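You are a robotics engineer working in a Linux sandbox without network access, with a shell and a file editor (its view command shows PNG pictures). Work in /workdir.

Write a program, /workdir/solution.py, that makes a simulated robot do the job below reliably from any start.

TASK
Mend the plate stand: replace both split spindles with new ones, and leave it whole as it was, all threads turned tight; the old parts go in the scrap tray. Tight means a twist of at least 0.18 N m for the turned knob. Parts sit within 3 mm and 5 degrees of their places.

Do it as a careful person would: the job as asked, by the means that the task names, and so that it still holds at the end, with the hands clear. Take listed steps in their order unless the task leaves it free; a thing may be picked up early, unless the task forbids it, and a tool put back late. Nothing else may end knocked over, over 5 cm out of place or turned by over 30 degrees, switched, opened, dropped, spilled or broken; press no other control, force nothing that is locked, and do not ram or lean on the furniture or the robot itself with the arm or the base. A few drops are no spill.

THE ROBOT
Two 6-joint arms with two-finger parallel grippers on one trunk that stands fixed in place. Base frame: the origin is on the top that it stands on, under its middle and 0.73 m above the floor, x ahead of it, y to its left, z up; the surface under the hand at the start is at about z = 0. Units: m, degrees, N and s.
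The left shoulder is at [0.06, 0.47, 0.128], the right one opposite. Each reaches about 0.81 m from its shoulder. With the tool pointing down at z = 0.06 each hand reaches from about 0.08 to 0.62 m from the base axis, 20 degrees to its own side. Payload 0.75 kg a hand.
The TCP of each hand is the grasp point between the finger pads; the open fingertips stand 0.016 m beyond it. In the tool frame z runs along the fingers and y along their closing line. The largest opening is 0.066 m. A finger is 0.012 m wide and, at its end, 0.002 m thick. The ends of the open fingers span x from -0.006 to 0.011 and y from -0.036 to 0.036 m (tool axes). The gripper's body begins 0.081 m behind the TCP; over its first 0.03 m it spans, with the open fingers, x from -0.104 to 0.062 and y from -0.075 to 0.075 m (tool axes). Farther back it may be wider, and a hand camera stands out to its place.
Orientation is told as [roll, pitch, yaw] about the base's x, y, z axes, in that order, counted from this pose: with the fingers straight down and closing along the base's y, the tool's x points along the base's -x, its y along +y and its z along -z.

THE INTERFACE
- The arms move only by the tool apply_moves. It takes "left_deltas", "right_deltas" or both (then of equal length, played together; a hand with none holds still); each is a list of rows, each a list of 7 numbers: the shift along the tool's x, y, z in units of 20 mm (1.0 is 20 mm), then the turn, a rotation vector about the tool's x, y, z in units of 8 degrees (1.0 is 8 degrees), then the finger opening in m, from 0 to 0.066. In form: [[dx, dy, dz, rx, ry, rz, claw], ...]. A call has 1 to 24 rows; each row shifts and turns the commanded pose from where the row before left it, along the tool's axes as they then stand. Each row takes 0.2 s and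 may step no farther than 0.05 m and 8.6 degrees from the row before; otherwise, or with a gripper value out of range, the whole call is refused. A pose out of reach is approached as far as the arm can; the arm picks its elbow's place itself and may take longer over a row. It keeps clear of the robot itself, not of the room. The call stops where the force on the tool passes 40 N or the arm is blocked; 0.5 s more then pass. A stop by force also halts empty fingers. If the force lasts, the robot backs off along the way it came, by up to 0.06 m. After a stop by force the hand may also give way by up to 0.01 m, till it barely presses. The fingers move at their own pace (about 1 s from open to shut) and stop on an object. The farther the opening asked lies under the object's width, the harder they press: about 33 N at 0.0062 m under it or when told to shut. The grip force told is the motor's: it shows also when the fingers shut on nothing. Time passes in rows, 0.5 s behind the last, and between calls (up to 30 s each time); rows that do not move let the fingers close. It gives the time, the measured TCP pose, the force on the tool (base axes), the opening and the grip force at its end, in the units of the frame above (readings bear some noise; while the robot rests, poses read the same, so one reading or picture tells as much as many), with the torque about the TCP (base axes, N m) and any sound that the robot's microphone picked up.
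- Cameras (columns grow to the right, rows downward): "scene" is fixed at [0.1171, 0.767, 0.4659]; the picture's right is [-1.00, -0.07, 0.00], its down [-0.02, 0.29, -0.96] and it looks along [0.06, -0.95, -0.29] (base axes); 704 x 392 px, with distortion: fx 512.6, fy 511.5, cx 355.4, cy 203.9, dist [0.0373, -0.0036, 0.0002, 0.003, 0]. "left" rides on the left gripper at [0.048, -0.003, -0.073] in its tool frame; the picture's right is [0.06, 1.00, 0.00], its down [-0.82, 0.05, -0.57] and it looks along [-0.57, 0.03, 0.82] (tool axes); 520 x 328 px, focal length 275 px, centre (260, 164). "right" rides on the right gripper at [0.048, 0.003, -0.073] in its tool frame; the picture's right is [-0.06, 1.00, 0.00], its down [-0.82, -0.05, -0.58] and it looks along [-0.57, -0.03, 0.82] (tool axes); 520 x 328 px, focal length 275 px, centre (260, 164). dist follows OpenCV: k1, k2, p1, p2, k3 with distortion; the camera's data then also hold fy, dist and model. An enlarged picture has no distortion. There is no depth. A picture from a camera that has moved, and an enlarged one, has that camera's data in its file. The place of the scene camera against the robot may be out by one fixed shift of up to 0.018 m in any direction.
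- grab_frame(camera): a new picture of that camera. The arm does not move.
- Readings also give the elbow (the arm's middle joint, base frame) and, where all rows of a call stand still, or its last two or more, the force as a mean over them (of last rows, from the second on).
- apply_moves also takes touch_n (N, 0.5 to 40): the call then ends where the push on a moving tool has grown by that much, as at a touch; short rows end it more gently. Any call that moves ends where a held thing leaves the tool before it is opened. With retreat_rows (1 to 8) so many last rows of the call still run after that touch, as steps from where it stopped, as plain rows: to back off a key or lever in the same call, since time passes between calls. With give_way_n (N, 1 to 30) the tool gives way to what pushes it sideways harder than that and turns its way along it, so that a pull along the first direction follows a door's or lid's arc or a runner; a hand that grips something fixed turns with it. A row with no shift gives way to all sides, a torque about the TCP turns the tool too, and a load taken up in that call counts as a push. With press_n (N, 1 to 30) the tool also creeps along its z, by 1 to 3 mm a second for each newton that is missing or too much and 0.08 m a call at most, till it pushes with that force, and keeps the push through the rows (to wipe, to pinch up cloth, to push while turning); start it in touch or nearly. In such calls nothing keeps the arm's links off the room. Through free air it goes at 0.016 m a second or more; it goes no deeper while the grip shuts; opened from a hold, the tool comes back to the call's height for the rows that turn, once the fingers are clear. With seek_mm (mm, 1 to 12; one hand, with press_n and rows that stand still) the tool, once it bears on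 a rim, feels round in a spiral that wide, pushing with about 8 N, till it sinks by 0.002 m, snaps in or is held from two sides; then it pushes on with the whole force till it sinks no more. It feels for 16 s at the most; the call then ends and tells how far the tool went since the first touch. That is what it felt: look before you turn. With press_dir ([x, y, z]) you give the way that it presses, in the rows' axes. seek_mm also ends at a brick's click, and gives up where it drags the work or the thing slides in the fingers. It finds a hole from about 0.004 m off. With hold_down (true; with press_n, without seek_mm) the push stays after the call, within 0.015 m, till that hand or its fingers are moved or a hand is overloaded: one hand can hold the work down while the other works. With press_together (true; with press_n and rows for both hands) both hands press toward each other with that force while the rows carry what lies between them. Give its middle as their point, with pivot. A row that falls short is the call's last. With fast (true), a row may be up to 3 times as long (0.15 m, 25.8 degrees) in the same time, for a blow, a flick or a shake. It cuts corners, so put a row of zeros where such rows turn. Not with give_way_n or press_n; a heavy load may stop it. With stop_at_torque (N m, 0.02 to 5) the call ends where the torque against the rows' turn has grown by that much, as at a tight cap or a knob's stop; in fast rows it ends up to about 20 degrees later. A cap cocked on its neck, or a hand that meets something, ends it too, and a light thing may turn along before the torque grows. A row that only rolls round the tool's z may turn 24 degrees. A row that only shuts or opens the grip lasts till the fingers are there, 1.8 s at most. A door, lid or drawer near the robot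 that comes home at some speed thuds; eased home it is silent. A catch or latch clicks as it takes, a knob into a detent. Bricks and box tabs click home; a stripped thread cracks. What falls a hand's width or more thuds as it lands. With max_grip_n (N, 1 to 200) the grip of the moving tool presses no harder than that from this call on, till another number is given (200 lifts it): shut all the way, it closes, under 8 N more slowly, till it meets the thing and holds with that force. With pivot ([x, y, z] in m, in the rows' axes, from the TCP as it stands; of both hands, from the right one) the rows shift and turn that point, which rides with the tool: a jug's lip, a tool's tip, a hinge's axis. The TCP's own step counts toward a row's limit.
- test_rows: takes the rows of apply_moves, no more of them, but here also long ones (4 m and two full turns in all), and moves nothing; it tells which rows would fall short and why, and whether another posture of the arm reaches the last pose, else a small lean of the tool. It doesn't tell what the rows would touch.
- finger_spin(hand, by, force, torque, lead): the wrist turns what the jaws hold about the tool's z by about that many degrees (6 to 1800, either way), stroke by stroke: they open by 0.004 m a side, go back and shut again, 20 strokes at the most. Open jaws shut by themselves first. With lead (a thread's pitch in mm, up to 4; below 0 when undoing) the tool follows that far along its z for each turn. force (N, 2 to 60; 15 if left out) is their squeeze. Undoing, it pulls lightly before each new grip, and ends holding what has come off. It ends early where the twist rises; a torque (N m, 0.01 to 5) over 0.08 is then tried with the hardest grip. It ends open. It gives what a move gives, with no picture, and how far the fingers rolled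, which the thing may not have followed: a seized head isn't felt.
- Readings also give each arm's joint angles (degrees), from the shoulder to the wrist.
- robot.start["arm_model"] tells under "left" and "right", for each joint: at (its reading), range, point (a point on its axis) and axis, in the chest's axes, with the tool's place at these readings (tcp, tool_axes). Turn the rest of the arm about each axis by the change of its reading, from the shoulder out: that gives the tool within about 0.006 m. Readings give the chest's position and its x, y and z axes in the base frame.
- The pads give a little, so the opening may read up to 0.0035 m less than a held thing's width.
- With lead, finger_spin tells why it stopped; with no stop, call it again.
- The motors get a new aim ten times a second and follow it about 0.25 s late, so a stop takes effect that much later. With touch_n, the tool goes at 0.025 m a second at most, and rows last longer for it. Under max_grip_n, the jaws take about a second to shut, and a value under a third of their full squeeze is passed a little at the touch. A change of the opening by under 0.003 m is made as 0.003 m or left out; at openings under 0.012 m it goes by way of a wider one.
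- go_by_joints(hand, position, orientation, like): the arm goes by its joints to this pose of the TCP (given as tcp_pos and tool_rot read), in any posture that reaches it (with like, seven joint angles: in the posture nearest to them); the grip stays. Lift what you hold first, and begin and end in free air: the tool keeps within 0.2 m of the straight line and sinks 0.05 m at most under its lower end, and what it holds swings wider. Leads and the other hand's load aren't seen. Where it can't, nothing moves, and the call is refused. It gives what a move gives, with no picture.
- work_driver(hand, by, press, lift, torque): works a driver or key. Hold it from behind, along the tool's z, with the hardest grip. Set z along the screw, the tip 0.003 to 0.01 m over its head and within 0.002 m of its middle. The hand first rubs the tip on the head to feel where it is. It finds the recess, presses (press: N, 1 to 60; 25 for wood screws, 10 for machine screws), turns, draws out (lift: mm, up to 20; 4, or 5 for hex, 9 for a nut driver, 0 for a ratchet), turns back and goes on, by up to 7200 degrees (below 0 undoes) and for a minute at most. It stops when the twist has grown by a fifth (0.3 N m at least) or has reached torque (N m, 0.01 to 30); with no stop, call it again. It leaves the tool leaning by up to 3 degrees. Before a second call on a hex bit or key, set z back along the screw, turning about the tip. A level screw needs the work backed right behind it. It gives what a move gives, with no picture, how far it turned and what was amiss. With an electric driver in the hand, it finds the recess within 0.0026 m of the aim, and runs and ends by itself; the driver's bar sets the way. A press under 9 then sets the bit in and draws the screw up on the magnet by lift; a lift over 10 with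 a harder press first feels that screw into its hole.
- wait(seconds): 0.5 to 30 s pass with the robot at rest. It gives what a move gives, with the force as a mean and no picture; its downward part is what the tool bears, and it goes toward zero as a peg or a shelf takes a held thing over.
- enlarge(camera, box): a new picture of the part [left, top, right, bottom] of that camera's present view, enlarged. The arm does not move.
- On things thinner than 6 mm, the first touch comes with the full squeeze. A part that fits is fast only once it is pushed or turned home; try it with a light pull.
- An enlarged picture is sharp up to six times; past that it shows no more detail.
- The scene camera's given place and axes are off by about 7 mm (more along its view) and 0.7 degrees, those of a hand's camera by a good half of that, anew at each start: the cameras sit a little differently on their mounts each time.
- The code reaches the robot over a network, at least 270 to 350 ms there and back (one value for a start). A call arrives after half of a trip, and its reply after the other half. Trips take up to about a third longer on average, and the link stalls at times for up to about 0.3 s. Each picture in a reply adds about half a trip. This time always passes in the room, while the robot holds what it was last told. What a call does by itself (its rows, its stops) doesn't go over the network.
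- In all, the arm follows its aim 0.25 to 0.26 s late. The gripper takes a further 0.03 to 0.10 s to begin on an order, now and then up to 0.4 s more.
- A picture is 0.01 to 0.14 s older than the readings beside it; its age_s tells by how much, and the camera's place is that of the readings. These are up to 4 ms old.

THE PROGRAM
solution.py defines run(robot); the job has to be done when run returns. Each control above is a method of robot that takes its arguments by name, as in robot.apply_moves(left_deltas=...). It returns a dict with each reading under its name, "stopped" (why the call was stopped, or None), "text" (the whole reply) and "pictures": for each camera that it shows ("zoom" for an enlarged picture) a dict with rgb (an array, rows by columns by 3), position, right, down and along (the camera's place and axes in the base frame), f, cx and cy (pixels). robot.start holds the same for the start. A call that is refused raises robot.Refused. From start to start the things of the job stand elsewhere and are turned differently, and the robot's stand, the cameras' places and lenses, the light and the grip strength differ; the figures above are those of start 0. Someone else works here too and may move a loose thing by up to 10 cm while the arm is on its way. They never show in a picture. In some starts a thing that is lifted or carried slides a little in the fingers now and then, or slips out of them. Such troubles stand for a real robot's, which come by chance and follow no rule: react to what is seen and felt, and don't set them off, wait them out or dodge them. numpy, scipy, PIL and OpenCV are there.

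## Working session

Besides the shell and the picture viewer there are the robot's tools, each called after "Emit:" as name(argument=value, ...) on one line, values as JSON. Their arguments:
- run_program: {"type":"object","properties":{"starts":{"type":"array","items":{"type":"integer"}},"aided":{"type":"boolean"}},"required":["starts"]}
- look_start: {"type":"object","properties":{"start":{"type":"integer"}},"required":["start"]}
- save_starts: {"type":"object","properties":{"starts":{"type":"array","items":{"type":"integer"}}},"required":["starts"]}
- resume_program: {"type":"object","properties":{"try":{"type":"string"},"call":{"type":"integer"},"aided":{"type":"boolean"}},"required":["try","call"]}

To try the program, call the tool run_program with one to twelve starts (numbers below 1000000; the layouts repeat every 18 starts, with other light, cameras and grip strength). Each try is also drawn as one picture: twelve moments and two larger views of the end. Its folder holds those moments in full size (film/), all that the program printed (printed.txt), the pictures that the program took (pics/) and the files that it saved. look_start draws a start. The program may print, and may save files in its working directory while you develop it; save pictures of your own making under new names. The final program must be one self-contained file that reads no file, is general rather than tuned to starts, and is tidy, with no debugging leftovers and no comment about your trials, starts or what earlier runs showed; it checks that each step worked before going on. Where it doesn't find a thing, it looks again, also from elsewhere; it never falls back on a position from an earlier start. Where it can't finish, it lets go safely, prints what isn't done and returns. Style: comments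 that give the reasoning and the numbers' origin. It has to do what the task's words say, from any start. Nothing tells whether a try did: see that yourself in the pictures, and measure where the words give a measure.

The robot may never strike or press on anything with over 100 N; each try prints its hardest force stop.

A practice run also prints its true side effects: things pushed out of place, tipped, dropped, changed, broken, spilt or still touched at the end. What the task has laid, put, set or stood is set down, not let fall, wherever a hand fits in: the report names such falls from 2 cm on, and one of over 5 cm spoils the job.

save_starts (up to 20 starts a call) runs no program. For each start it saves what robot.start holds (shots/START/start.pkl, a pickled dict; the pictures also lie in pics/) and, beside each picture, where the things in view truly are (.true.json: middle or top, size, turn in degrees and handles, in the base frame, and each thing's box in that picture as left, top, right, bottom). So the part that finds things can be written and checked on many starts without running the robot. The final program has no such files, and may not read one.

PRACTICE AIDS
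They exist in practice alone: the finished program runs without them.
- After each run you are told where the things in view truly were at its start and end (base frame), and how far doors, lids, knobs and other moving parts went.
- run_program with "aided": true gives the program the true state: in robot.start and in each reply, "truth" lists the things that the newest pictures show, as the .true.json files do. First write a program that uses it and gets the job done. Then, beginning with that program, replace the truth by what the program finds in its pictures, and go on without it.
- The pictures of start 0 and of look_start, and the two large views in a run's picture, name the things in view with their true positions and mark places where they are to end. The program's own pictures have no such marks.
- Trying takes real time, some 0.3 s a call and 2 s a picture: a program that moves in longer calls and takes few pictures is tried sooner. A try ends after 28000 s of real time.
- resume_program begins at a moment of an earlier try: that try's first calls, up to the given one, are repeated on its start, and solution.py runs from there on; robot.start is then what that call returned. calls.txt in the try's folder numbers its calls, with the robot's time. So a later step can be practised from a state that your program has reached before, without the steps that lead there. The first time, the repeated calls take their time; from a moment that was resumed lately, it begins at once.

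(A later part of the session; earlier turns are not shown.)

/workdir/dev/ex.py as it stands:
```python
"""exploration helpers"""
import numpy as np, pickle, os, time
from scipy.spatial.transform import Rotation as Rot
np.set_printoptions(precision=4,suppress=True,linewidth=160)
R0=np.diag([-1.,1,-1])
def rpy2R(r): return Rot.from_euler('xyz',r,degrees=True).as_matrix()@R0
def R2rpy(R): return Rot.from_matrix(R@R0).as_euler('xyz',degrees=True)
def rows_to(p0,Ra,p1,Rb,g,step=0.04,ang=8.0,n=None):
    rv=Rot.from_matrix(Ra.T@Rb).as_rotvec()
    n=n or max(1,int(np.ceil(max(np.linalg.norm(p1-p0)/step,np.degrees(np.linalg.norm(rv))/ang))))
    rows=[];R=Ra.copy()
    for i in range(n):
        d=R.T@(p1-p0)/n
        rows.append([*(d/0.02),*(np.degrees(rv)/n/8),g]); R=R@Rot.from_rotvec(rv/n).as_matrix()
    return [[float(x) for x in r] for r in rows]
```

```bash
cd /workdir; cat >> dev/ex.py <<'E'

def rotv(v): return Rot.from_rotvec(v).as_matrix()
def Rz(a): return rotv([0,0,np.radians(a)])
def Ry(a): return rotv([0,np.radians(a),0])
def Rx(a): return rotv([np.radians(a),0,0])
def T_(R=None,p=(0,0,0)):
    T=np.eye(4); T[:3,3]=p
    if R is not None: T[:3,:3]=R
    return T
def inv(T): return T_(T[:3,:3].T,-T[:3,:3].T@T[:3,3])
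SG={'left':-1,'right':1}
def SH(h): return np.array([0.06,-0.47*SG[h],0.128])
L1,L2,L3,OFF=0.30594,0.3,0.1997,11.31
LO=np.array([-175,-104,2,-175,-105,-175.]);HI=np.array([175,70,178,175,126,175.])
def fk(h,q,full=False):
    s=SG[h]
    A=Rz(s*q[0]); e=SH(h)+A@Ry(q[1]+OFF)@[0,0,L1]
    B=A@Ry(q[1]+q[2]); w=e+B@[0,0,L2]
    C=B@Rz(s*q[3])@Ry(q[4]); D=C@Rz(s*q[5])
    T=T_(D,w+D[:,2]*L3)
    if full:
        ax=np.array([[0,0,s],A[:,1],A[:,1],s*B[:,2],C[:,1],s*C[:,2]]); pt=np.array([SH(h),SH(h),e,w,w,w])
        return T,ax,pt
    return T
def jac(h,q):
    T,ax,pt=fk(h,q,True)
    return np.vstack([np.cross(ax,T[:3,3]-pt).T,ax.T])
def ik(h,T,flip=False):
    s=SG[h]; w=T[:3,3]-T[:3,2]*L3-SH(h); d=np.linalg.norm(w)
    if d>=L1+L2: return None
    az=np.degrees(np.arctan2(w[1],w[0])); el=np.degrees(np.arctan2(np.hypot(w[0],w[1]),w[2]))
    a=np.degrees(np.arccos((L1*L1+d*d-L2*L2)/(2*L1*d))); b=np.degrees(np.arccos((L2*L2+d*d-L1*L1)/(2*L2*d)))
    q1=el-a-OFF; q2=el+b-q1
    M=(Rz(az)@Ry(el+b)).T@T[:3,:3]
    x,y,z=Rot.from_matrix(M).as_euler('ZYZ',degrees=True)
    if flip: x,y,z=(x+360)%360-180,-y,(z+360)%360-180
    return np.array([s*az,q1,q2,s*x,y,s*z])
def ok(h,T,m=3):
    q=ik(h,T)
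    return q is not None and (q>LO+m).all() and (q<HI-m).all() and q[2]>25
def tool(p,yaw=0,tilt=0,roll=0):
    """tilt>0 : fingers point outwards along heading yaw"""
    return T_(Rz(yaw)@Ry(-tilt)@Rx(roll)@R0,p)
def readT(r,h): return T_(rpy2R(r[h+'_tool_rot']),r[h+'_tcp_pos'])
def readq(r,h): return np.delete(np.array(r[h+'_joint angles']),2)
class Bot:
    def __init__(s,robot):
        s.r=robot; s.last=robot.start; s.cmd={h:readT(s.last,h) for h in SG}; s.g={h:0.066 for h in SG}; s.log=[]; s.pics=[]
    def note(s,r,h,tag=''):
        s.last=r
        s.log.append(dict(tag=tag,h=h,cmd={k:v.copy() for k,v in s.cmd.items()},r={k:v for k,v in r.items() if k!='pictures'}))
        extra=[l for l in r['text'].split('\n') if not any(l.startswith(k) for k in('time_s','left_','right_','chest','left joints','right joints'))]
        print(f"{r['time_s']:6.1f} {tag} {h} cmd",s.cmd[h][:3,3],R2rpy(s.cmd[h][:3,:3]).round(1),'at',r[h+'_tcp_pos'],r[h+'_tool_rot'],'F',r[h+'_ft_force'],r[h+'_ft_torque'],'gap',r[h+'_finger_gap'],r[h+'_grip_force'],r['stopped'] or '',extra or '',flush=True)
        return r
    def joints(s,h,T):
        q=ik(h,T)
        r=s.r.go_by_joints(hand=h,position=[float(x) for x in T[:3,3]],orientation=[float(x) for x in R2rpy(T[:3,:3])],like=[float(x) for x in np.insert(q,2,0)])
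        s.cmd[h]=T.copy(); return s.note(r,h,'J')
    def line(s,h,T,g=None,step=0.04,n=None,tag='L',hold=0,**k):
        if g is not None: s.g[h]=g
        rows=rows_to(s.cmd[h][:3,3],s.cmd[h][:3,:3],T[:3,3],T[:3,:3],s.g[h],step=step,n=n)+[[0,0,0,0,0,0,s.g[h]]]*hold
        for i in range(0,len(rows),24): r=s.r.apply_moves(**{h+'_deltas':rows[i:i+24]},**k)
        s.cmd[h]=T.copy(); return s.note(r,h,tag)
    def grip(s,h,g,**k): return s.line(h,s.cmd[h],g,tag='G',**k)
    def pic(s,c,box=None,tag=''):
        r=s.r.enlarge(camera=c,box=box) if box is not None else s.r.grab_frame(camera=c)
        p=dict(r['pictures']['zoom' if box is not None else c]); p.update(cam=c,tag=tag,truth=r.get('truth'),state={k:v for k,v in s.last.items() if k not in('pictures','text')},cmd={k:v.copy() for k,v in s.cmd.items()})
        s.pics.append(p); return p
    def save(s):
        pickle.dump(dict(log=s.log,pics=s.pics,start=s.r.start),open('data.pkl','wb'))
def thing(tr,name): return [t for t in tr if t['name']==name and 'centre' in t]
def standT(tr):
    t=thing(tr,'plate stand')[0]; return T_(Rz(t['yaw']),[*t['centre'][:2],0])
def lookat(h,cam,target,yaw,off=18):
    """tool pose with the camera at cam and target 'off' deg above picture centre"""
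    d=np.array(target)-cam; d/=np.linalg.norm(d)
    x=-np.array([np.cos(np.radians(yaw)),np.sin(np.radians(yaw)),0]); y=np.cross(d,x); y/=np.linalg.norm(y); x=np.cross(y,d)
    R=np.column_stack([x,y,d])@Ry(35-off)
    return T_(R,cam-R@[0.048,0,-0.073])
E
cat > /tmp/t.py <<'E'
import sys; sys.path.insert(0,'/workdir/dev')
from ex import *
d=pickle.load(open('/workdir/runs/003_start0/log.pkl','rb'))
for r in d:
    for h in ['left']:
        T=fk(h,readq(r,h)); U=readT(r,h)
        print((T[:3,3]-U[:3,3])*1000,np.degrees(Rot.from_matrix(T[:3,:3].T@U[:3,:3]).as_rotvec()),(ik(h,U)-readq(r,h)).round(2))
h='right';T=fk(h,readq(r,h)); U=readT(r,h)
print((T[:3,3]-U[:3,3])*1000,np.degrees(Rot.from_matrix(T[:3,:3].T@U[:3,:3]).as_rotvec()),(ik(h,U)-readq(r,h)).round(2))
for i in range(6):
    s=pickle.load(open(f'/workdir/shots/{i}/start.pkl','rb'))
    for h in SG:
        p=s['pictures'][h]; C=T_(np.column_stack([p['right'],p['down'],p['along']]),p['position'])
        X=inv(readT(s,h))@C; print(i,h,X[:3,3],X[:3,0],X[:3,2],p['f'],p['cx'],p['cy'],p.get('dist'))
E
python3 /tmp/t.py
```

```text
[-0.0274 -0.3502 -0.3333] [ 0.017  -0.0045  0.0013] [-0.03 -0.05  0.01  0.    0.03 -0.03]
[ 0.0485 -0.4511 -0.3367] [ 0.0308 -0.0538  0.0006] [-0.01 -0.12  0.1  -0.03 -0.04 -0.03]
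[-0.2261 -0.6114 -0.3364] [-0.0155 -0.1324 -0.0404] [-0.01 -0.12  0.1  -0.13 -0.04 -0.03]
[-0.2713 -0.3917 -0.2153] [-0.0155 -0.1324 -0.0404] [-0.   -0.08  0.06 -0.13 -0.04 -0.02]
[ 0.0882 -0.5339 -0.0999] [-0.0619 -0.0657 -0.0588] [ 0.02 -0.26  0.46 -0.11 -0.18  0.01]
[ 0.4147 -0.244  -0.4736] [ 0.0239 -0.0477 -0.0079] [ 0.06 -0.09  0.04 -0.04  0.01  0.05]
[ 0.5171 -0.0175  0.0588] [ 0.0197 -0.0556  0.0935] [ 0.09 -0.07  0.13 -0.05 -0.08 -0.01]
[-0.2322 -0.2642 -0.2757] [ 0.1072 -0.0412 -0.0941] [-0.05 -0.14  0.18 -0.03 -0.13  0.03]
[ 0.7554 -0.1155 -0.2917] [ 0.0703 -0.0673  0.0292] [ 0.08 -0.16  0.15 -0.03 -0.12  0.02]
[ 0.2599 -0.1212 -0.0939] [-0.0431 -0.0112  0.0167] [ 0.04 -0.02  0.01 -0.01  0.03  0.01]
[ 0.2582 -0.4063 -0.1651] [ 0.0166 -0.06   -0.0025] [ 0.04 -0.05  0.03 -0.04  0.06  0.04]
[-0.168  -0.2953  0.4227] [ 0.0404 -0.1225 -0.0312] [ 0.02 -0.    0.08 -0.1   0.01  0.03]
[ 0.0568 -0.7568 -0.0788] [ 0.0073 -0.066  -0.0396] [ 0.01 -0.18  0.22 -0.05 -0.08  0.04]
[0.3029 0.0574 0.1713] [-0.0175  0.0478 -0.0702] [ 0.   -0.04  0.07  0.05 -0.01 -0.05]
0 left [ 0.0473 -0.0023 -0.0729] [0.0613 0.9981 0.0004] [-0.5745  0.035   0.8178] 274.9 260.0 164.0 None
0 right [ 0.0474  0.0029 -0.0725] [-0.0583  0.9982  0.0006] [-0.5749 -0.0342  0.8176] 274.9 260.0 164.0 None
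1 left [ 0.0472 -0.0031 -0.0731] [0.0593 0.9982 0.    ] [-0.5747  0.0341  0.8176] 274.9 260.0 164.0 None
1 right [ 0.0477  0.0027 -0.0724] [-0.0604  0.9982  0.0009] [-0.5746 -0.0355  0.8177] 274.9 260.0 164.0 None
2 left [ 0.0472 -0.0032 -0.0729] [ 0.059   0.9983 -0.0026] [-0.5739  0.0361  0.8181] 274.9 260.0 164.0 None
2 right [ 0.0476  0.0025 -0.0726] [-0.0598  0.9982 -0.0022] [-0.5748 -0.0327  0.8177] 274.9 260.0 164.0 None
3 left [ 0.0475 -0.0034 -0.073 ] [0.0604 0.9982 0.0009] [-0.575   0.0341  0.8174] 274.9 260.0 164.0 None
3 right [ 0.0478  0.0026 -0.0725] [-0.0582  0.9983 -0.0004] [-0.5752 -0.0332  0.8174] 274.9 260.0 164.0 None
4 left [ 0.0475 -0.0032 -0.0732] [ 0.0594  0.9982 -0.0011] [-0.5747  0.035   0.8177] 274.9 260.0 164.0 None
4 right [ 0.0477  0.003  -0.0723] [-0.0617  0.9981 -0.0011] [-0.574  -0.0345  0.8182] 274.9 260.0 164.0 None
5 left [ 0.0477 -0.0035 -0.0729] [0.0603 0.9982 0.0002] [-0.5721  0.0344  0.8194] 274.9 260.0 164.0 None
5 right [ 0.0482  0.0027 -0.0721] [-0.0583  0.9983 -0.0004] [-0.5729 -0.0331  0.8189] 274.9 260.0 164.0 None
```

```bash
cd /workdir; cat > solution.py <<'E'
import sys; sys.path.insert(0,'/workdir/dev')
from ex import *
def pathok(h,A,B):
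    rv=Rot.from_matrix(A[:3,:3].T@B[:3,:3]).as_rotvec(); q0=ik(h,A)
    for t in np.linspace(0.05,1,20):
        T=T_(A[:3,:3]@rotv(rv*t),A[:3,3]+t*(B[:3,3]-A[:3,3]))
        if not ok(h,T,1): return False
        q=ik(h,T)
        if abs(q-q0).max()>30: return False
        q0=q
    return True
def run(robot):
    b=Bot(robot); tr=robot.start['truth']; S=standT(tr); rng=np.random.default_rng(int(abs(S[0,3])*1000))
    park={h:tool([0.28,-0.44*SG[h],0.30]) for h in SG}
    for h in SG:
        b.line(h,park[h])
    c=b.pic('scene')
    def box(P):
        X=(np.array(P)-c['position'])@np.column_stack([c['right'],c['down'],c['along']]); u=X[:,:2]/X[:,2:]*c['f']+[c['cx'],c['cy']]
        return [int(x) for x in(*np.maximum(u.min(0)-4,0),*np.minimum(u.max(0)+4,[704,392]))]
    corners=lambda lo,hi:[(S@[x,y,z,1])[:3] for x in(lo[0],hi[0]) for y in(lo[1],hi[1]) for z in(lo[2],hi[2])]
    b.pic('scene',box(corners([-.14,-.075,0],[.14,.075,.21])))
    for h in SG:
        n=0
        for k in range(3000):
            tgt=(S@[rng.uniform(-.11,.11),-0.045+rng.uniform(-.02,.04),0.08,1])[:3]
            cam=tgt+[rng.uniform(-.2,.15),rng.uniform(-.2,.2),rng.uniform(.2,.33)]
            d=tgt-cam; yaw=np.degrees(np.arctan2(d[1],d[0]))+rng.uniform(-40,40)
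            T=lookat(h,cam,tgt,yaw)
            if T[2,3]<0.245 or T[2,2]>-0.75 or np.hypot(*T[:2,3])<0.14 or T[0,3]>0.36 or T[0,3]<0.1: continue
            if min((T@[x,y,z,1])[2] for x,y,z in[(-.104,.075,-.081),(-.104,-.075,-.081),(.062,.075,-.081),(.062,-.075,-.081),(-.16,0,-.1)])<0.275: continue
            if not pathok(h,b.cmd[h],T): continue
            b.line(h,T); b.pic(h); n+=1
            if n==10: break
        if pathok(h,b.cmd[h],park[h]): b.line(h,park[h])
        else:
            b.joints(h,park[h])
    b.save()
E
```

```text
(no output)
```

Emit:
run_program(starts=[0,2,6,13], aided=true)

```text
start 0: the program ran to its end; ended at 75 s after 46 calls; force stops 0; side effects: none; picture: runs/005_start0/film.png
truly, at the start (base frame, m): plate stand middle [0.367, -0.047, 0.094], turned -90.0 degrees; top rail middle [0.322, -0.047, 0.166], turned -90.0 degrees; spindle middle [0.107, 0.15, 0.082], turned -118.0 degrees; spindle middle [0.322, -0.024, 0.096], turned -90.0 degrees; spindle middle [0.153, 0.126, 0.082], turned -18.0 degrees; spindle middle [0.322, -0.118, 0.096], turned -90.0 degrees; turned knob middle [0.322, 0.071, 0.193], turned -90.0 degrees; turned knob middle [0.322, -0.165, 0.193], turned -90.0 degrees; split spindle middle [0.322, 0.023, 0.096], turned -90.0 degrees; split spindle middle [0.322, -0.071, 0.096], turned -90.0 degrees; scrap tray top [0.26, -0.255, 0.004], turned -90.0 degrees; spindle block middle [0.13, 0.138, 0.011], turned -118.0 degrees; scrap tray middle [0.26, -0.255, 0.015], turned -90.0 degrees; plate stand leaflet middle [0.577, 0.017, 0.133], turned -93.0 degrees
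truly, at the end (base frame, m): plate stand middle [0.367, -0.047, 0.094], turned -90.0 degrees; top rail middle [0.322, -0.047, 0.166], turned -90.0 degrees; spindle middle [0.107, 0.15, 0.082], turned -118.0 degrees; spindle middle [0.322, -0.024, 0.096], turned -90.0 degrees; spindle middle [0.153, 0.126, 0.082], turned -18.0 degrees; spindle middle [0.322, -0.118, 0.096], turned -90.0 degrees; turned knob middle [0.322, 0.071, 0.193], turned -90.0 degrees; turned knob middle [0.322, -0.165, 0.193], turned -90.0 degrees; split spindle middle [0.322, 0.023, 0.096], turned -90.0 degrees; split spindle middle [0.322, -0.071, 0.096], turned -90.0 degrees; scrap tray top [0.26, -0.255, 0.004], turned -90.0 degrees; scrap tray middle [0.26, -0.255, 0.015], turned -90.0 degrees
-7.0, 3.6] [0.11, 0.06, -0.03] gap 0.066 0.0  ["left hand out of reach, approached as far as the arm can: row 5 (row 5: the arm would meet the robot's body; short by 0.017 m and 5.0 degrees)"]
  35.9 L left cmd [0.2358 0.1197 0.3398] [-15.  -12.6 -22.5] at [0.253, 0.1115, 0.3441] [-13.4, -9.8, -27.1] F [-5.6, 7.0, -7.0] [0.02, -0.06, -0.05] gap 0.066 0.0  
  39.1 L left cmd [0.28 0.44 0.3 ] [0. 0. 0.] at [0.3229, 0.4268, 0.3155] [1.3, 2.1, -4.1] F [5.4, -1.2, 4.8] [-0.08, -0.04, 0.06] gap 0.066 0.0  
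  41.8 L right cmd [ 0.2015 -0.0086  0.2695] [ 14.2 -20.1 -62.3] at [0.2168, -0.1003, 0.2753] [9.2, -17.5, -48.1] F [-0.9, -8.9, -5.2] [0.09, 0.09, 0.15] gap 0.066 0.1  ["right hand out of reach, approached as far as the arm can: row 9 (row 9: the arm would meet the robot's body; short by 0.011 m and 2.0 degrees)"]
  44.2 L right cmd [ 0.2437 -0.0228  0.2767] [ 22.8 -10.8 -28.9] at [0.2621, -0.101, 0.2762] [19.7, -6.3, -16.6] F [3.6, 7.7, 3.6] [-0.14, 0.02, -0.09] gap 0.066 0.1  
  47.2 L right cmd [ 0.2707 -0.1548  0.2692] [  9.8 -12.   31.2] at [0.3139, -0.2272, 0.2674] [13.2, -7.4, 42.5] F [-4.7, -2.0, -3.8] [-0.05, -0.1, -0.13] gap 0.066 0.0  
  51.3 L right cmd [ 0.3482 -0.1591  0.2952] [ -9.6  -3.5 133. ] at [0.3921, -0.2134, 0.2868] [-5.7, -7.9, 144.7] F [-8.6, -5.4, -5.9] [0.11, -0.01, -0.11] gap 0.066 0.2  
  56.0 L right cmd [ 0.2189 -0.0793  0.2792] [ 24.1 -18.7   4.7] at [0.2527, -0.1651, 0.2825] [24.9, -13.5, 17.0] F [5.0, 4.3, 3.3] [-0.04, 0.06, 0.11] gap 0.066 0.1  
  60.0 L right cmd [ 0.3586 -0.2368  0.3257] [ -0.3  -9.2 111.6] at [0.4224, -0.2869, 0.315] [4.9, -12.3, 122.7] F [-10.7, -3.8, -6.8] [0.06, -0.05, -0.08] gap 0.066 0.1  
  63.4 L right cmd [ 0.2371 -0.2637  0.3221] [ 11.3 -19.1  34.2] at [0.3123, -0.3393, 0.3223] [15.3, -14.8, 46.5] F [5.4, 2.3, 4.5] [-0.13, 0.04, 0.13] gap 0.066 0.0  
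  65.8 L right cmd [ 0.2818 -0.1156  0.3307] [23.6 -9.5 20. ] at [0.3225, -0.1904, 0.327] [25.6, -4.6, 32.3] F [-4.8, -4.4, -5.2] [-0.16, -0.01, 0.09] gap 0.066 0.0  
  68.4 L right cmd [ 0.1974 -0.031   0.2859] [-18.4 -12.9  49.2] at [0.2189, -0.1217, 0.2973] [-13.6, -10.2, 60.8] F [0.9, -0.5, 1.8] [0.09, 0.05, 0.11] gap 0.066 0.0  
  70.9 L right cmd [ 0.1791 -0.0791  0.3286] [-22.  -17.7  83.4] at [0.2151, -0.1703, 0.3348] [-16.3, -16.9, 93.8] F [0.6, 5.6, 5.1] [-0.13, 0.03, -0.13] gap 0.066 0.1  
  74.7 L right cmd [ 0.28 -0.44  0.3 ] [0. 0. 0.] at [0.3865, -0.5019, 0.2926] [1.6, 5.6, 13.2] F [-6.6, 0.4, -4.2] [0.09, -0.12, 0.14] gap 0.066 0.1

start 2: the program ran to its end; ended at 80 s after 46 calls; force stops 0; side effects: none; picture: runs/005_start2/film.png
truly, at the start (base frame, m): plate stand middle [0.256, -0.042, 0.094], turned -100.0 degrees; top rail middle [0.212, -0.034, 0.166], turned -100.0 degrees; spindle middle [0.001, 0.142, 0.082], turned -81.0 degrees; spindle middle [0.216, -0.011, 0.096], turned -100.0 degrees; spindle middle [0.052, 0.149, 0.082], turned 19.0 degrees; spindle middle [0.2, -0.104, 0.096], turned -100.0 degrees; turned knob middle [0.232, 0.082, 0.193], turned -100.0 degrees; turned knob middle [0.192, -0.151, 0.193], turned -100.0 degrees; split spindle middle [0.224, 0.035, 0.096], turned -100.0 degrees; split spindle middle [0.208, -0.057, 0.096], turned -100.0 degrees; scrap tray top [0.16, -0.255, 0.004], turned -90.0 degrees; plate stand leaflet middle [0.485, -0.08, 0.133], turned -88.0 degrees; scrap tray middle [0.16, -0.255, 0.015], turned -90.0 degrees; spindle block middle [0.027, 0.145, 0.011], turned -81.0 degrees
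truly, at the end (base frame, m): plate stand middle [0.256, -0.042, 0.094], turned -100.0 degrees; top rail middle [0.212, -0.034, 0.166], turned -100.0 degrees; spindle middle [0.001, 0.142, 0.082], turned -81.0 degrees; spindle middle [0.216, -0.011, 0.096], turned -100.0 degrees; spindle middle [0.052, 0.149, 0.082], turned 19.0 degrees; spindle middle [0.2, -0.104, 0.096], turned -100.0 degrees; turned knob middle [0.232, 0.082, 0.193], turned -100.0 degrees; turned knob middle [0.192, -0.151, 0.193], turned -100.0 degrees; split spindle middle [0.224, 0.035, 0.096], turned -100.0 degrees; split spindle middle [0.208, -0.057, 0.096], turned -100.0 degrees; scrap tray top [0.16, -0.255, 0.004], turned -90.0 degrees; plate stand leaflet middle [0.485, -0.08, 0.133], turned -88.0 degrees; scrap tray middle [0.16, -0.255, 0.015], turned -90.0 degrees
); short by 0.013 m and 4.0 degrees)']
  38.9 L left cmd [0.28 0.44 0.3 ] [0. 0. 0.] at [0.5084, 0.2104, 0.3309] [14.5, -12.7, -63.8] F [-11.5, 7.4, -9.6] [-0.04, -0.04, -0.15] gap 0.0659 0.0  
  42.0 L right cmd [ 0.2634 -0.2598  0.346 ] [19.3 -8.9 77. ] at [0.2638, -0.2631, 0.3453] [19.6, -9.1, 76.0] F [-4.4, -2.8, -5.9] [-0.07, -0.05, -0.16] gap 0.0659 0.1  
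  47.1 L right cmd [ 0.2264 -0.122   0.2921] [  -7.6    0.6 -130.3] at [0.2266, -0.1241, 0.2944] [-7.8, 1.0, -131.3] F [-1.5, -2.9, -1.6] [-0.11, 0.05, -0.07] gap 0.0659 0.0  
  52.7 L right cmd [ 0.194  -0.1878  0.2506] [-0.2 -7.4 64.3] at [0.1957, -0.1874, 0.2502] [-0.2, -7.7, 64.5] F [3.2, 5.4, 4.0] [-0.04, -0.02, 0.13] gap 0.0659 0.2  
  57.4 L right cmd [ 0.2677 -0.1141  0.2998] [ -14.9   -2.5 -163.5] at [0.2665, -0.115, 0.3005] [-14.9, -2.6, -163.7] F [-5.1, -5.9, -5.7] [-0.02, -0.04, -0.13] gap 0.0659 0.0  
  61.5 L right cmd [ 0.16   -0.0876  0.2735] [-10.8 -24.4  77.5] at [0.1754, -0.091, 0.2745] [-14.4, -22.4, 95.2] F [3.1, 7.5, 3.6] [-0.14, 0.04, 0.08] gap 0.0659 0.1  ["right hand out of reach, approached as far as the arm can: row 14 (row 14: the arm would meet the robot's body; short by 0.008 m and 8.0 degrees)"]
  65.2 L right cmd [ 0.2739 -0.0688  0.2987] [-22.6  -8.5 169.1] at [0.2764, -0.0439, 0.3071] [-20.7, -5.3, -175.4] F [-6.1, -7.7, -6.8] [-0.02, -0.09, -0.14] gap 0.0659 0.0  
  67.8 L right cmd [ 0.2815 -0.2146  0.3402] [ -0.6 -15.2 115.9] at [0.3242, -0.1774, 0.347] [-1.4, -12.3, 132.6] F [0.5, 1.5, -3.9] [0.12, -0.03, 0.08] gap 0.0659 0.1  
  69.8 L right cmd [ 0.3046 -0.1473  0.2817] [18.9 -6.9 96.6] at [0.3278, -0.1295, 0.3077] [11.6, -7.3, 117.5] F [-9.6, -11.2, -8.8] [0.09, -0.15, 0.01] gap 0.0659 0.0  ['right hand out of reach, approached as far as the arm can: row 4 (row 4: joint 5 at its end (1 is at the shoulder); short by 0.023 m and 7.0 degrees)']
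  74.1 L right cmd [ 0.2426 -0.1467  0.3194] [ -1.2  14.9 -20.4] at [0.2677, -0.1481, 0.3347] [2.2, 8.8, 0.6] F [8.0, 8.0, 6.6] [0.12, 0.01, 0.11] gap 0.0659 0.1  
  76.7 L right cmd [ 0.1412 -0.0529  0.3257] [ -0.1 -13.5  35.9] at [0.1709, -0.11, 0.3316] [0.4, -12.8, 40.4] F [1.7, 8.8, 5.3] [-0.1, 0.11, -0.12] gap 0.0659 0.1  ["right hand out of reach, approached as far as the arm can: row 7 (row 7: the arm would meet the robot's body; short by 0.017 m and 8.0 degrees)"]
  80.2 L right cmd [ 0.28 -0.44  0.3 ] [0. 0. 0.] at [0.3426, -0.4843, 0.2991] [1.6, 1.1, 5.2] F [-5.4, 1.5, -6.1] [0.06, -0.11, -0.1] gap 0.0659 0.1

start 6: the program ran to its end; ended at 85 s after 46 calls; force stops 0; side effects: none; picture: runs/005_start6/film.png
truly, at the start (base frame, m): plate stand middle [0.293, -0.034, 0.094], turned -78.0 degrees; top rail middle [0.249, -0.043, 0.166], turned -78.0 degrees; spindle middle [0.166, 0.201, 0.082], turned -111.0 degrees; spindle middle [0.244, -0.02, 0.096], turned -78.0 degrees; spindle middle [0.215, 0.182, 0.082], turned -11.0 degrees; spindle middle [0.263, -0.112, 0.096], turned -78.0 degrees; turned knob middle [0.225, 0.072, 0.193], turned -78.0 degrees; turned knob middle [0.273, -0.159, 0.193], turned -78.0 degrees; split spindle middle [0.235, 0.026, 0.096], turned -78.0 degrees; split spindle middle [0.254, -0.066, 0.096], turned -78.0 degrees; scrap tray top [0.26, -0.255, 0.004], turned -90.0 degrees; spindle block middle [0.191, 0.192, 0.011], turned -111.0 degrees; scrap tray middle [0.26, -0.255, 0.015], turned -90.0 degrees; plate stand leaflet middle [0.592, 0.015, 0.133], turned -91.0 degrees
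truly, at the end (base frame, m): plate stand middle [0.293, -0.034, 0.094], turned -78.0 degrees; top rail middle [0.249, -0.043, 0.166], turned -78.0 degrees; spindle middle [0.166, 0.201, 0.082], turned -111.0 degrees; spindle middle [0.244, -0.02, 0.096], turned -78.0 degrees; spindle middle [0.215, 0.182, 0.082], turned -11.0 degrees; spindle middle [0.263, -0.112, 0.096], turned -78.0 degrees; turned knob middle [0.225, 0.072, 0.193], turned -78.0 degrees; turned knob middle [0.273, -0.159, 0.193], turned -78.0 degrees; split spindle middle [0.235, 0.026, 0.096], turned -78.0 degrees; split spindle middle [0.254, -0.066, 0.096], turned -78.0 degrees; scrap tray top [0.26, -0.255, 0.004], turned -90.0 degrees; scrap tray middle [0.26, -0.255, 0.015], turned -90.0 degrees
.0337 0.326 ] [   9.2   -2.5 -127.3] at [0.2918, 0.1589, 0.3219] [2.3, -1.1, -121.5] F [-5.7, 8.6, -7.9] [-0.08, -0.03, -0.1] gap 0.066 0.0  
  44.1 L left cmd [0.1691 0.1131 0.2911] [-28.  -12.9 -10.9] at [0.2122, 0.2328, 0.3023] [-24.1, -7.3, -5.7] F [3.9, -2.9, 5.4] [0.03, 0.04, -0.12] gap 0.066 0.1  
  47.4 L left cmd [0.28 0.44 0.3 ] [0. 0. 0.] at [0.2851, 0.5634, 0.325] [3.7, 5.3, 6.3] F [-4.5, -3.1, -6.9] [-0.04, 0.03, 0.1] gap 0.066 0.0  
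  52.6 L right cmd [ 0.3542 -0.1652  0.2802] [-17.1  -9.6 172.4] at [0.3552, -0.1694, 0.2772] [-16.1, -9.7, 171.6] F [-6.8, -5.8, -4.4] [-0.03, -0.08, -0.12] gap 0.066 0.1  
  57.1 L right cmd [ 0.1854 -0.2413  0.2815] [ -7.6 -23.2  54.9] at [0.1868, -0.2412, 0.2795] [-8.5, -23.1, 55.6] F [2.9, 3.7, 3.2] [0.06, 0.02, 0.08] gap 0.066 0.0  
  59.5 L right cmd [ 0.2954 -0.1076  0.275 ] [ 18.7 -13.1  67.4] at [0.2961, -0.1108, 0.2708] [17.7, -12.0, 67.3] F [-5.8, -5.4, -4.6] [-0.08, -0.03, -0.1] gap 0.066 0.1  ['the right upper arm leant on something, up to 9 N']
  62.2 L right cmd [ 0.2944 -0.1702  0.2511] [-10.7 -17.8 113.6] at [0.2955, -0.1682, 0.2456] [-9.6, -16.7, 113.2] F [4.3, 4.9, 4.0] [-0.03, 0.11, -0.06] gap 0.066 0.1  
  65.9 L right cmd [ 0.1626 -0.1324  0.3199] [ 1.4 -9.7 23.9] at [0.1675, -0.136, 0.3126] [0.2, -10.2, 27.1] F [-0.6, -6.6, -5.9] [0.09, 0.01, 0.1] gap 0.066 0.0  ["right hand out of reach, approached as far as the arm can: row 11 (row 11: the arm would meet the robot's body; short by 0.005 m and 3.0 degrees)"]
  71.0 L right cmd [ 0.3384 -0.2106  0.2453] [-22.8 -11.1 168.4] at [0.3462, -0.2042, 0.2408] [-22.0, -10.5, 170.8] F [-6.6, -3.9, -3.4] [0.03, -0.08, -0.08] gap 0.066 0.1  
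  73.0 L right cmd [ 0.2751 -0.1119  0.2555] [-22.   -8.9 160.4] at [0.2776, -0.1106, 0.2474] [-21.2, -8.0, 164.0] F [-4.0, -5.6, -2.9] [-0.08, 0.08, 0.1] gap 0.066 0.0  
  75.3 L right cmd [ 0.3315 -0.135   0.2697] [ -4.1 -25.5 133.9] at [0.3351, -0.1294, 0.2633] [-3.9, -24.0, 137.3] F [-7.3, -6.1, -3.8] [0.0, -0.1, 0.09] gap 0.066 0.0  
  77.5 L right cmd [ 0.3161 -0.0253  0.2586] [ -7.7  -8.4 159.3] at [0.3144, -0.019, 0.2511] [-6.6, -7.8, 161.7] F [-8.0, -11.2, -6.3] [0.03, 0.03, -0.07] gap 0.066 0.1  
  79.9 L right cmd [ 0.264  -0.1472  0.2907] [ -0.2  11.7 147.3] at [0.273, -0.1404, 0.282] [0.5, 12.5, 150.5] F [5.0, 8.0, 3.5] [0.09, 0.02, 0.14] gap 0.066 0.0  
  85.1 L right cmd [ 0.28 -0.44  0.3 ] [0. 0. 0.] at [0.302, -0.4346, 0.2991] [-0.2, -0.6, 3.3] F [2.1, 0.3, 1.4] [-0.07, -0.1, 0.06] gap 0.066 0.0

start 13: the program ran to its end; ended at 77 s after 46 calls; force stops 0; side effects: plates leaflet is still touched; picture: runs/005_start13/film.png
truly, at the start (base frame, m): plate stand middle [0.24, -0.037, 0.094], turned -99.0 degrees; top rail middle [0.196, -0.031, 0.166], turned -99.0 degrees; spindle middle [0.212, 0.169, 0.082], turned -62.0 degrees; spindle middle [0.2, -0.007, 0.096], turned -99.0 degrees; spindle middle [0.258, 0.193, 0.082], turned 38.0 degrees; spindle middle [0.185, -0.1, 0.096], turned -99.0 degrees; turned knob middle [0.214, 0.086, 0.193], turned -99.0 degrees; turned knob middle [0.178, -0.147, 0.193], turned -99.0 degrees; split spindle middle [0.207, 0.039, 0.096], turned -99.0 degrees; split spindle middle [0.192, -0.054, 0.096], turned -99.0 degrees; scrap tray top [0.26, -0.255, 0.004], turned -90.0 degrees; spindle block middle [0.235, 0.181, 0.011], turned -62.0 degrees; plate stand leaflet middle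 [0.51, -0.055, 0.133], turned -77.0 degrees; scrap tray middle [0.26, -0.255, 0.015], turned -90.0 degrees
truly, at the end (base frame, m): plate stand middle [0.24, -0.037, 0.094], turned -99.0 degrees; top rail middle [0.196, -0.031, 0.166], turned -99.0 degrees; spindle middle [0.212, 0.169, 0.082], turned -62.0 degrees; spindle middle [0.2, -0.007, 0.096], turned -99.0 degrees; spindle middle [0.258, 0.193, 0.082], turned 38.0 degrees; spindle middle [0.185, -0.1, 0.096], turned -99.0 degrees; turned knob middle [0.214, 0.086, 0.193], turned -99.0 degrees; turned knob middle [0.178, -0.147, 0.193], turned -99.0 degrees; split spindle middle [0.207, 0.039, 0.096], turned -99.0 degrees; split spindle middle [0.192, -0.054, 0.096], turned -99.0 degrees; plate stand leaflet middle [0.548, -0.063, 0.133], turned -69.0 degrees; scrap tray middle [0.26, -0.255, 0.015], turned -90.0 degrees; spindle block middle [0.235, 0.181, 0.011], turned -62.0 degrees
2233, 0.3285] [-1.6, -8.8, 115.7] F [0.6, -1.9, -3.7] [0.05, 0.01, 0.08] gap 0.066 0.0  
  56.4 L right cmd [ 0.2064 -0.0742  0.2791] [ 5.7  3.8 52. ] at [0.2079, -0.0782, 0.2788] [5.4, 3.7, 52.0] F [-2.7, -10.1, -6.1] [0.03, -0.08, 0.06] gap 0.066 0.0  
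  58.3 L right cmd [ 0.2084 -0.1019  0.3099] [ 0.2  6.2 72.7] at [0.2093, -0.1037, 0.3087] [0.1, 6.4, 71.8] F [-2.6, -7.0, -6.3] [0.15, 0.01, -0.04] gap 0.066 0.2  
  61.8 L right cmd [ 0.1486 -0.0335  0.2821] [ 17.1 -11.4 -91.1] at [0.1842, -0.0716, 0.2967] [-0.7, -8.2, 3.3] F [2.2, 8.2, 5.5] [-0.13, 0.11, 0.1] gap 0.066 0.0  ["right hand out of reach, approached as far as the arm can: row 10 (row 10: the arm would meet the robot's body; short by 0.004 m and 7.0 degrees)"]
  66.0 L right cmd [ 0.1672 -0.0827  0.2778] [ 20.6 -15.2  30.8] at [0.2156, -0.0607, 0.2878] [23.5, 3.5, 90.3] F [-5.7, -8.5, -4.9] [-0.05, -0.05, -0.08] gap 0.066 0.1  ['right hand out of reach, approached as far as the arm can: row 13 (row 13: joint 5 at its end (1 is at the shoulder); short by 0.004 m and 6.0 degrees)']
  67.5 L right cmd [ 0.2933 -0.2557  0.3227] [-15.7 -16.2 158.2] at [0.2173, -0.0607, 0.287] [23.6, 3.1, 91.3] F [-4.8, -6.2, -3.4] [-0.07, -0.05, -0.09] gap 0.066 0.0  ['right hand out of reach, approached as far as the arm can: row 1 (row 1: joint 5 at its end (1 is at the shoulder); short by 0.012 m and 6.0 degrees)']
  69.1 L right cmd [ 0.1736 -0.1307  0.28  ] [-3.  10.1 61.3] at [0.218, -0.0597, 0.2845] [23.7, 3.8, 90.6] F [-4.6, -9.1, -6.1] [0.07, -0.05, 0.05] gap 0.066 0.1  ['right hand out of reach, approached as far as the arm can: row 1 (row 1: joint 5 at its end (1 is at the shoulder); short by 0.011 m and 6.0 degrees)']
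  71.0 L right cmd [ 0.193  -0.043   0.2705] [ -6.   -2.3 -13.1] at [0.2189, -0.0543, 0.2839] [23.2, 6.1, 83.0] F [-7.0, -13.3, -7.8] [0.01, -0.05, 0.05] gap 0.066 0.0  ['right hand out of reach, approached as far as the arm can: row 2 (row 2: joint 5 at its end (1 is at the shoulder); short by 0.011 m and 7.0 degrees)']
  73.5 L right cmd [ 0.1831 -0.0641  0.3422] [-9.5 -7.5 83.5] at [0.2342, -0.0546, 0.3022] [23.0, -14.6, 114.0] F [-3.2, -4.2, -2.8] [-0.14, 0.0, -0.07] gap 0.066 0.1  ['right hand out of reach, approached as far as the arm can: row 6 (row 6: joint 5 at its end (1 is at the shoulder); short by 0.007 m and 7.0 degrees)']
  77.2 L right cmd [ 0.28 -0.44  0.3 ] [0. 0. 0.] at [0.48, -0.3077, 0.1408] [15.3, 29.3, 42.1] F [-15.5, -4.7, -1.8] [0.24, -0.45, 0.07] gap 0.066 0.0
```

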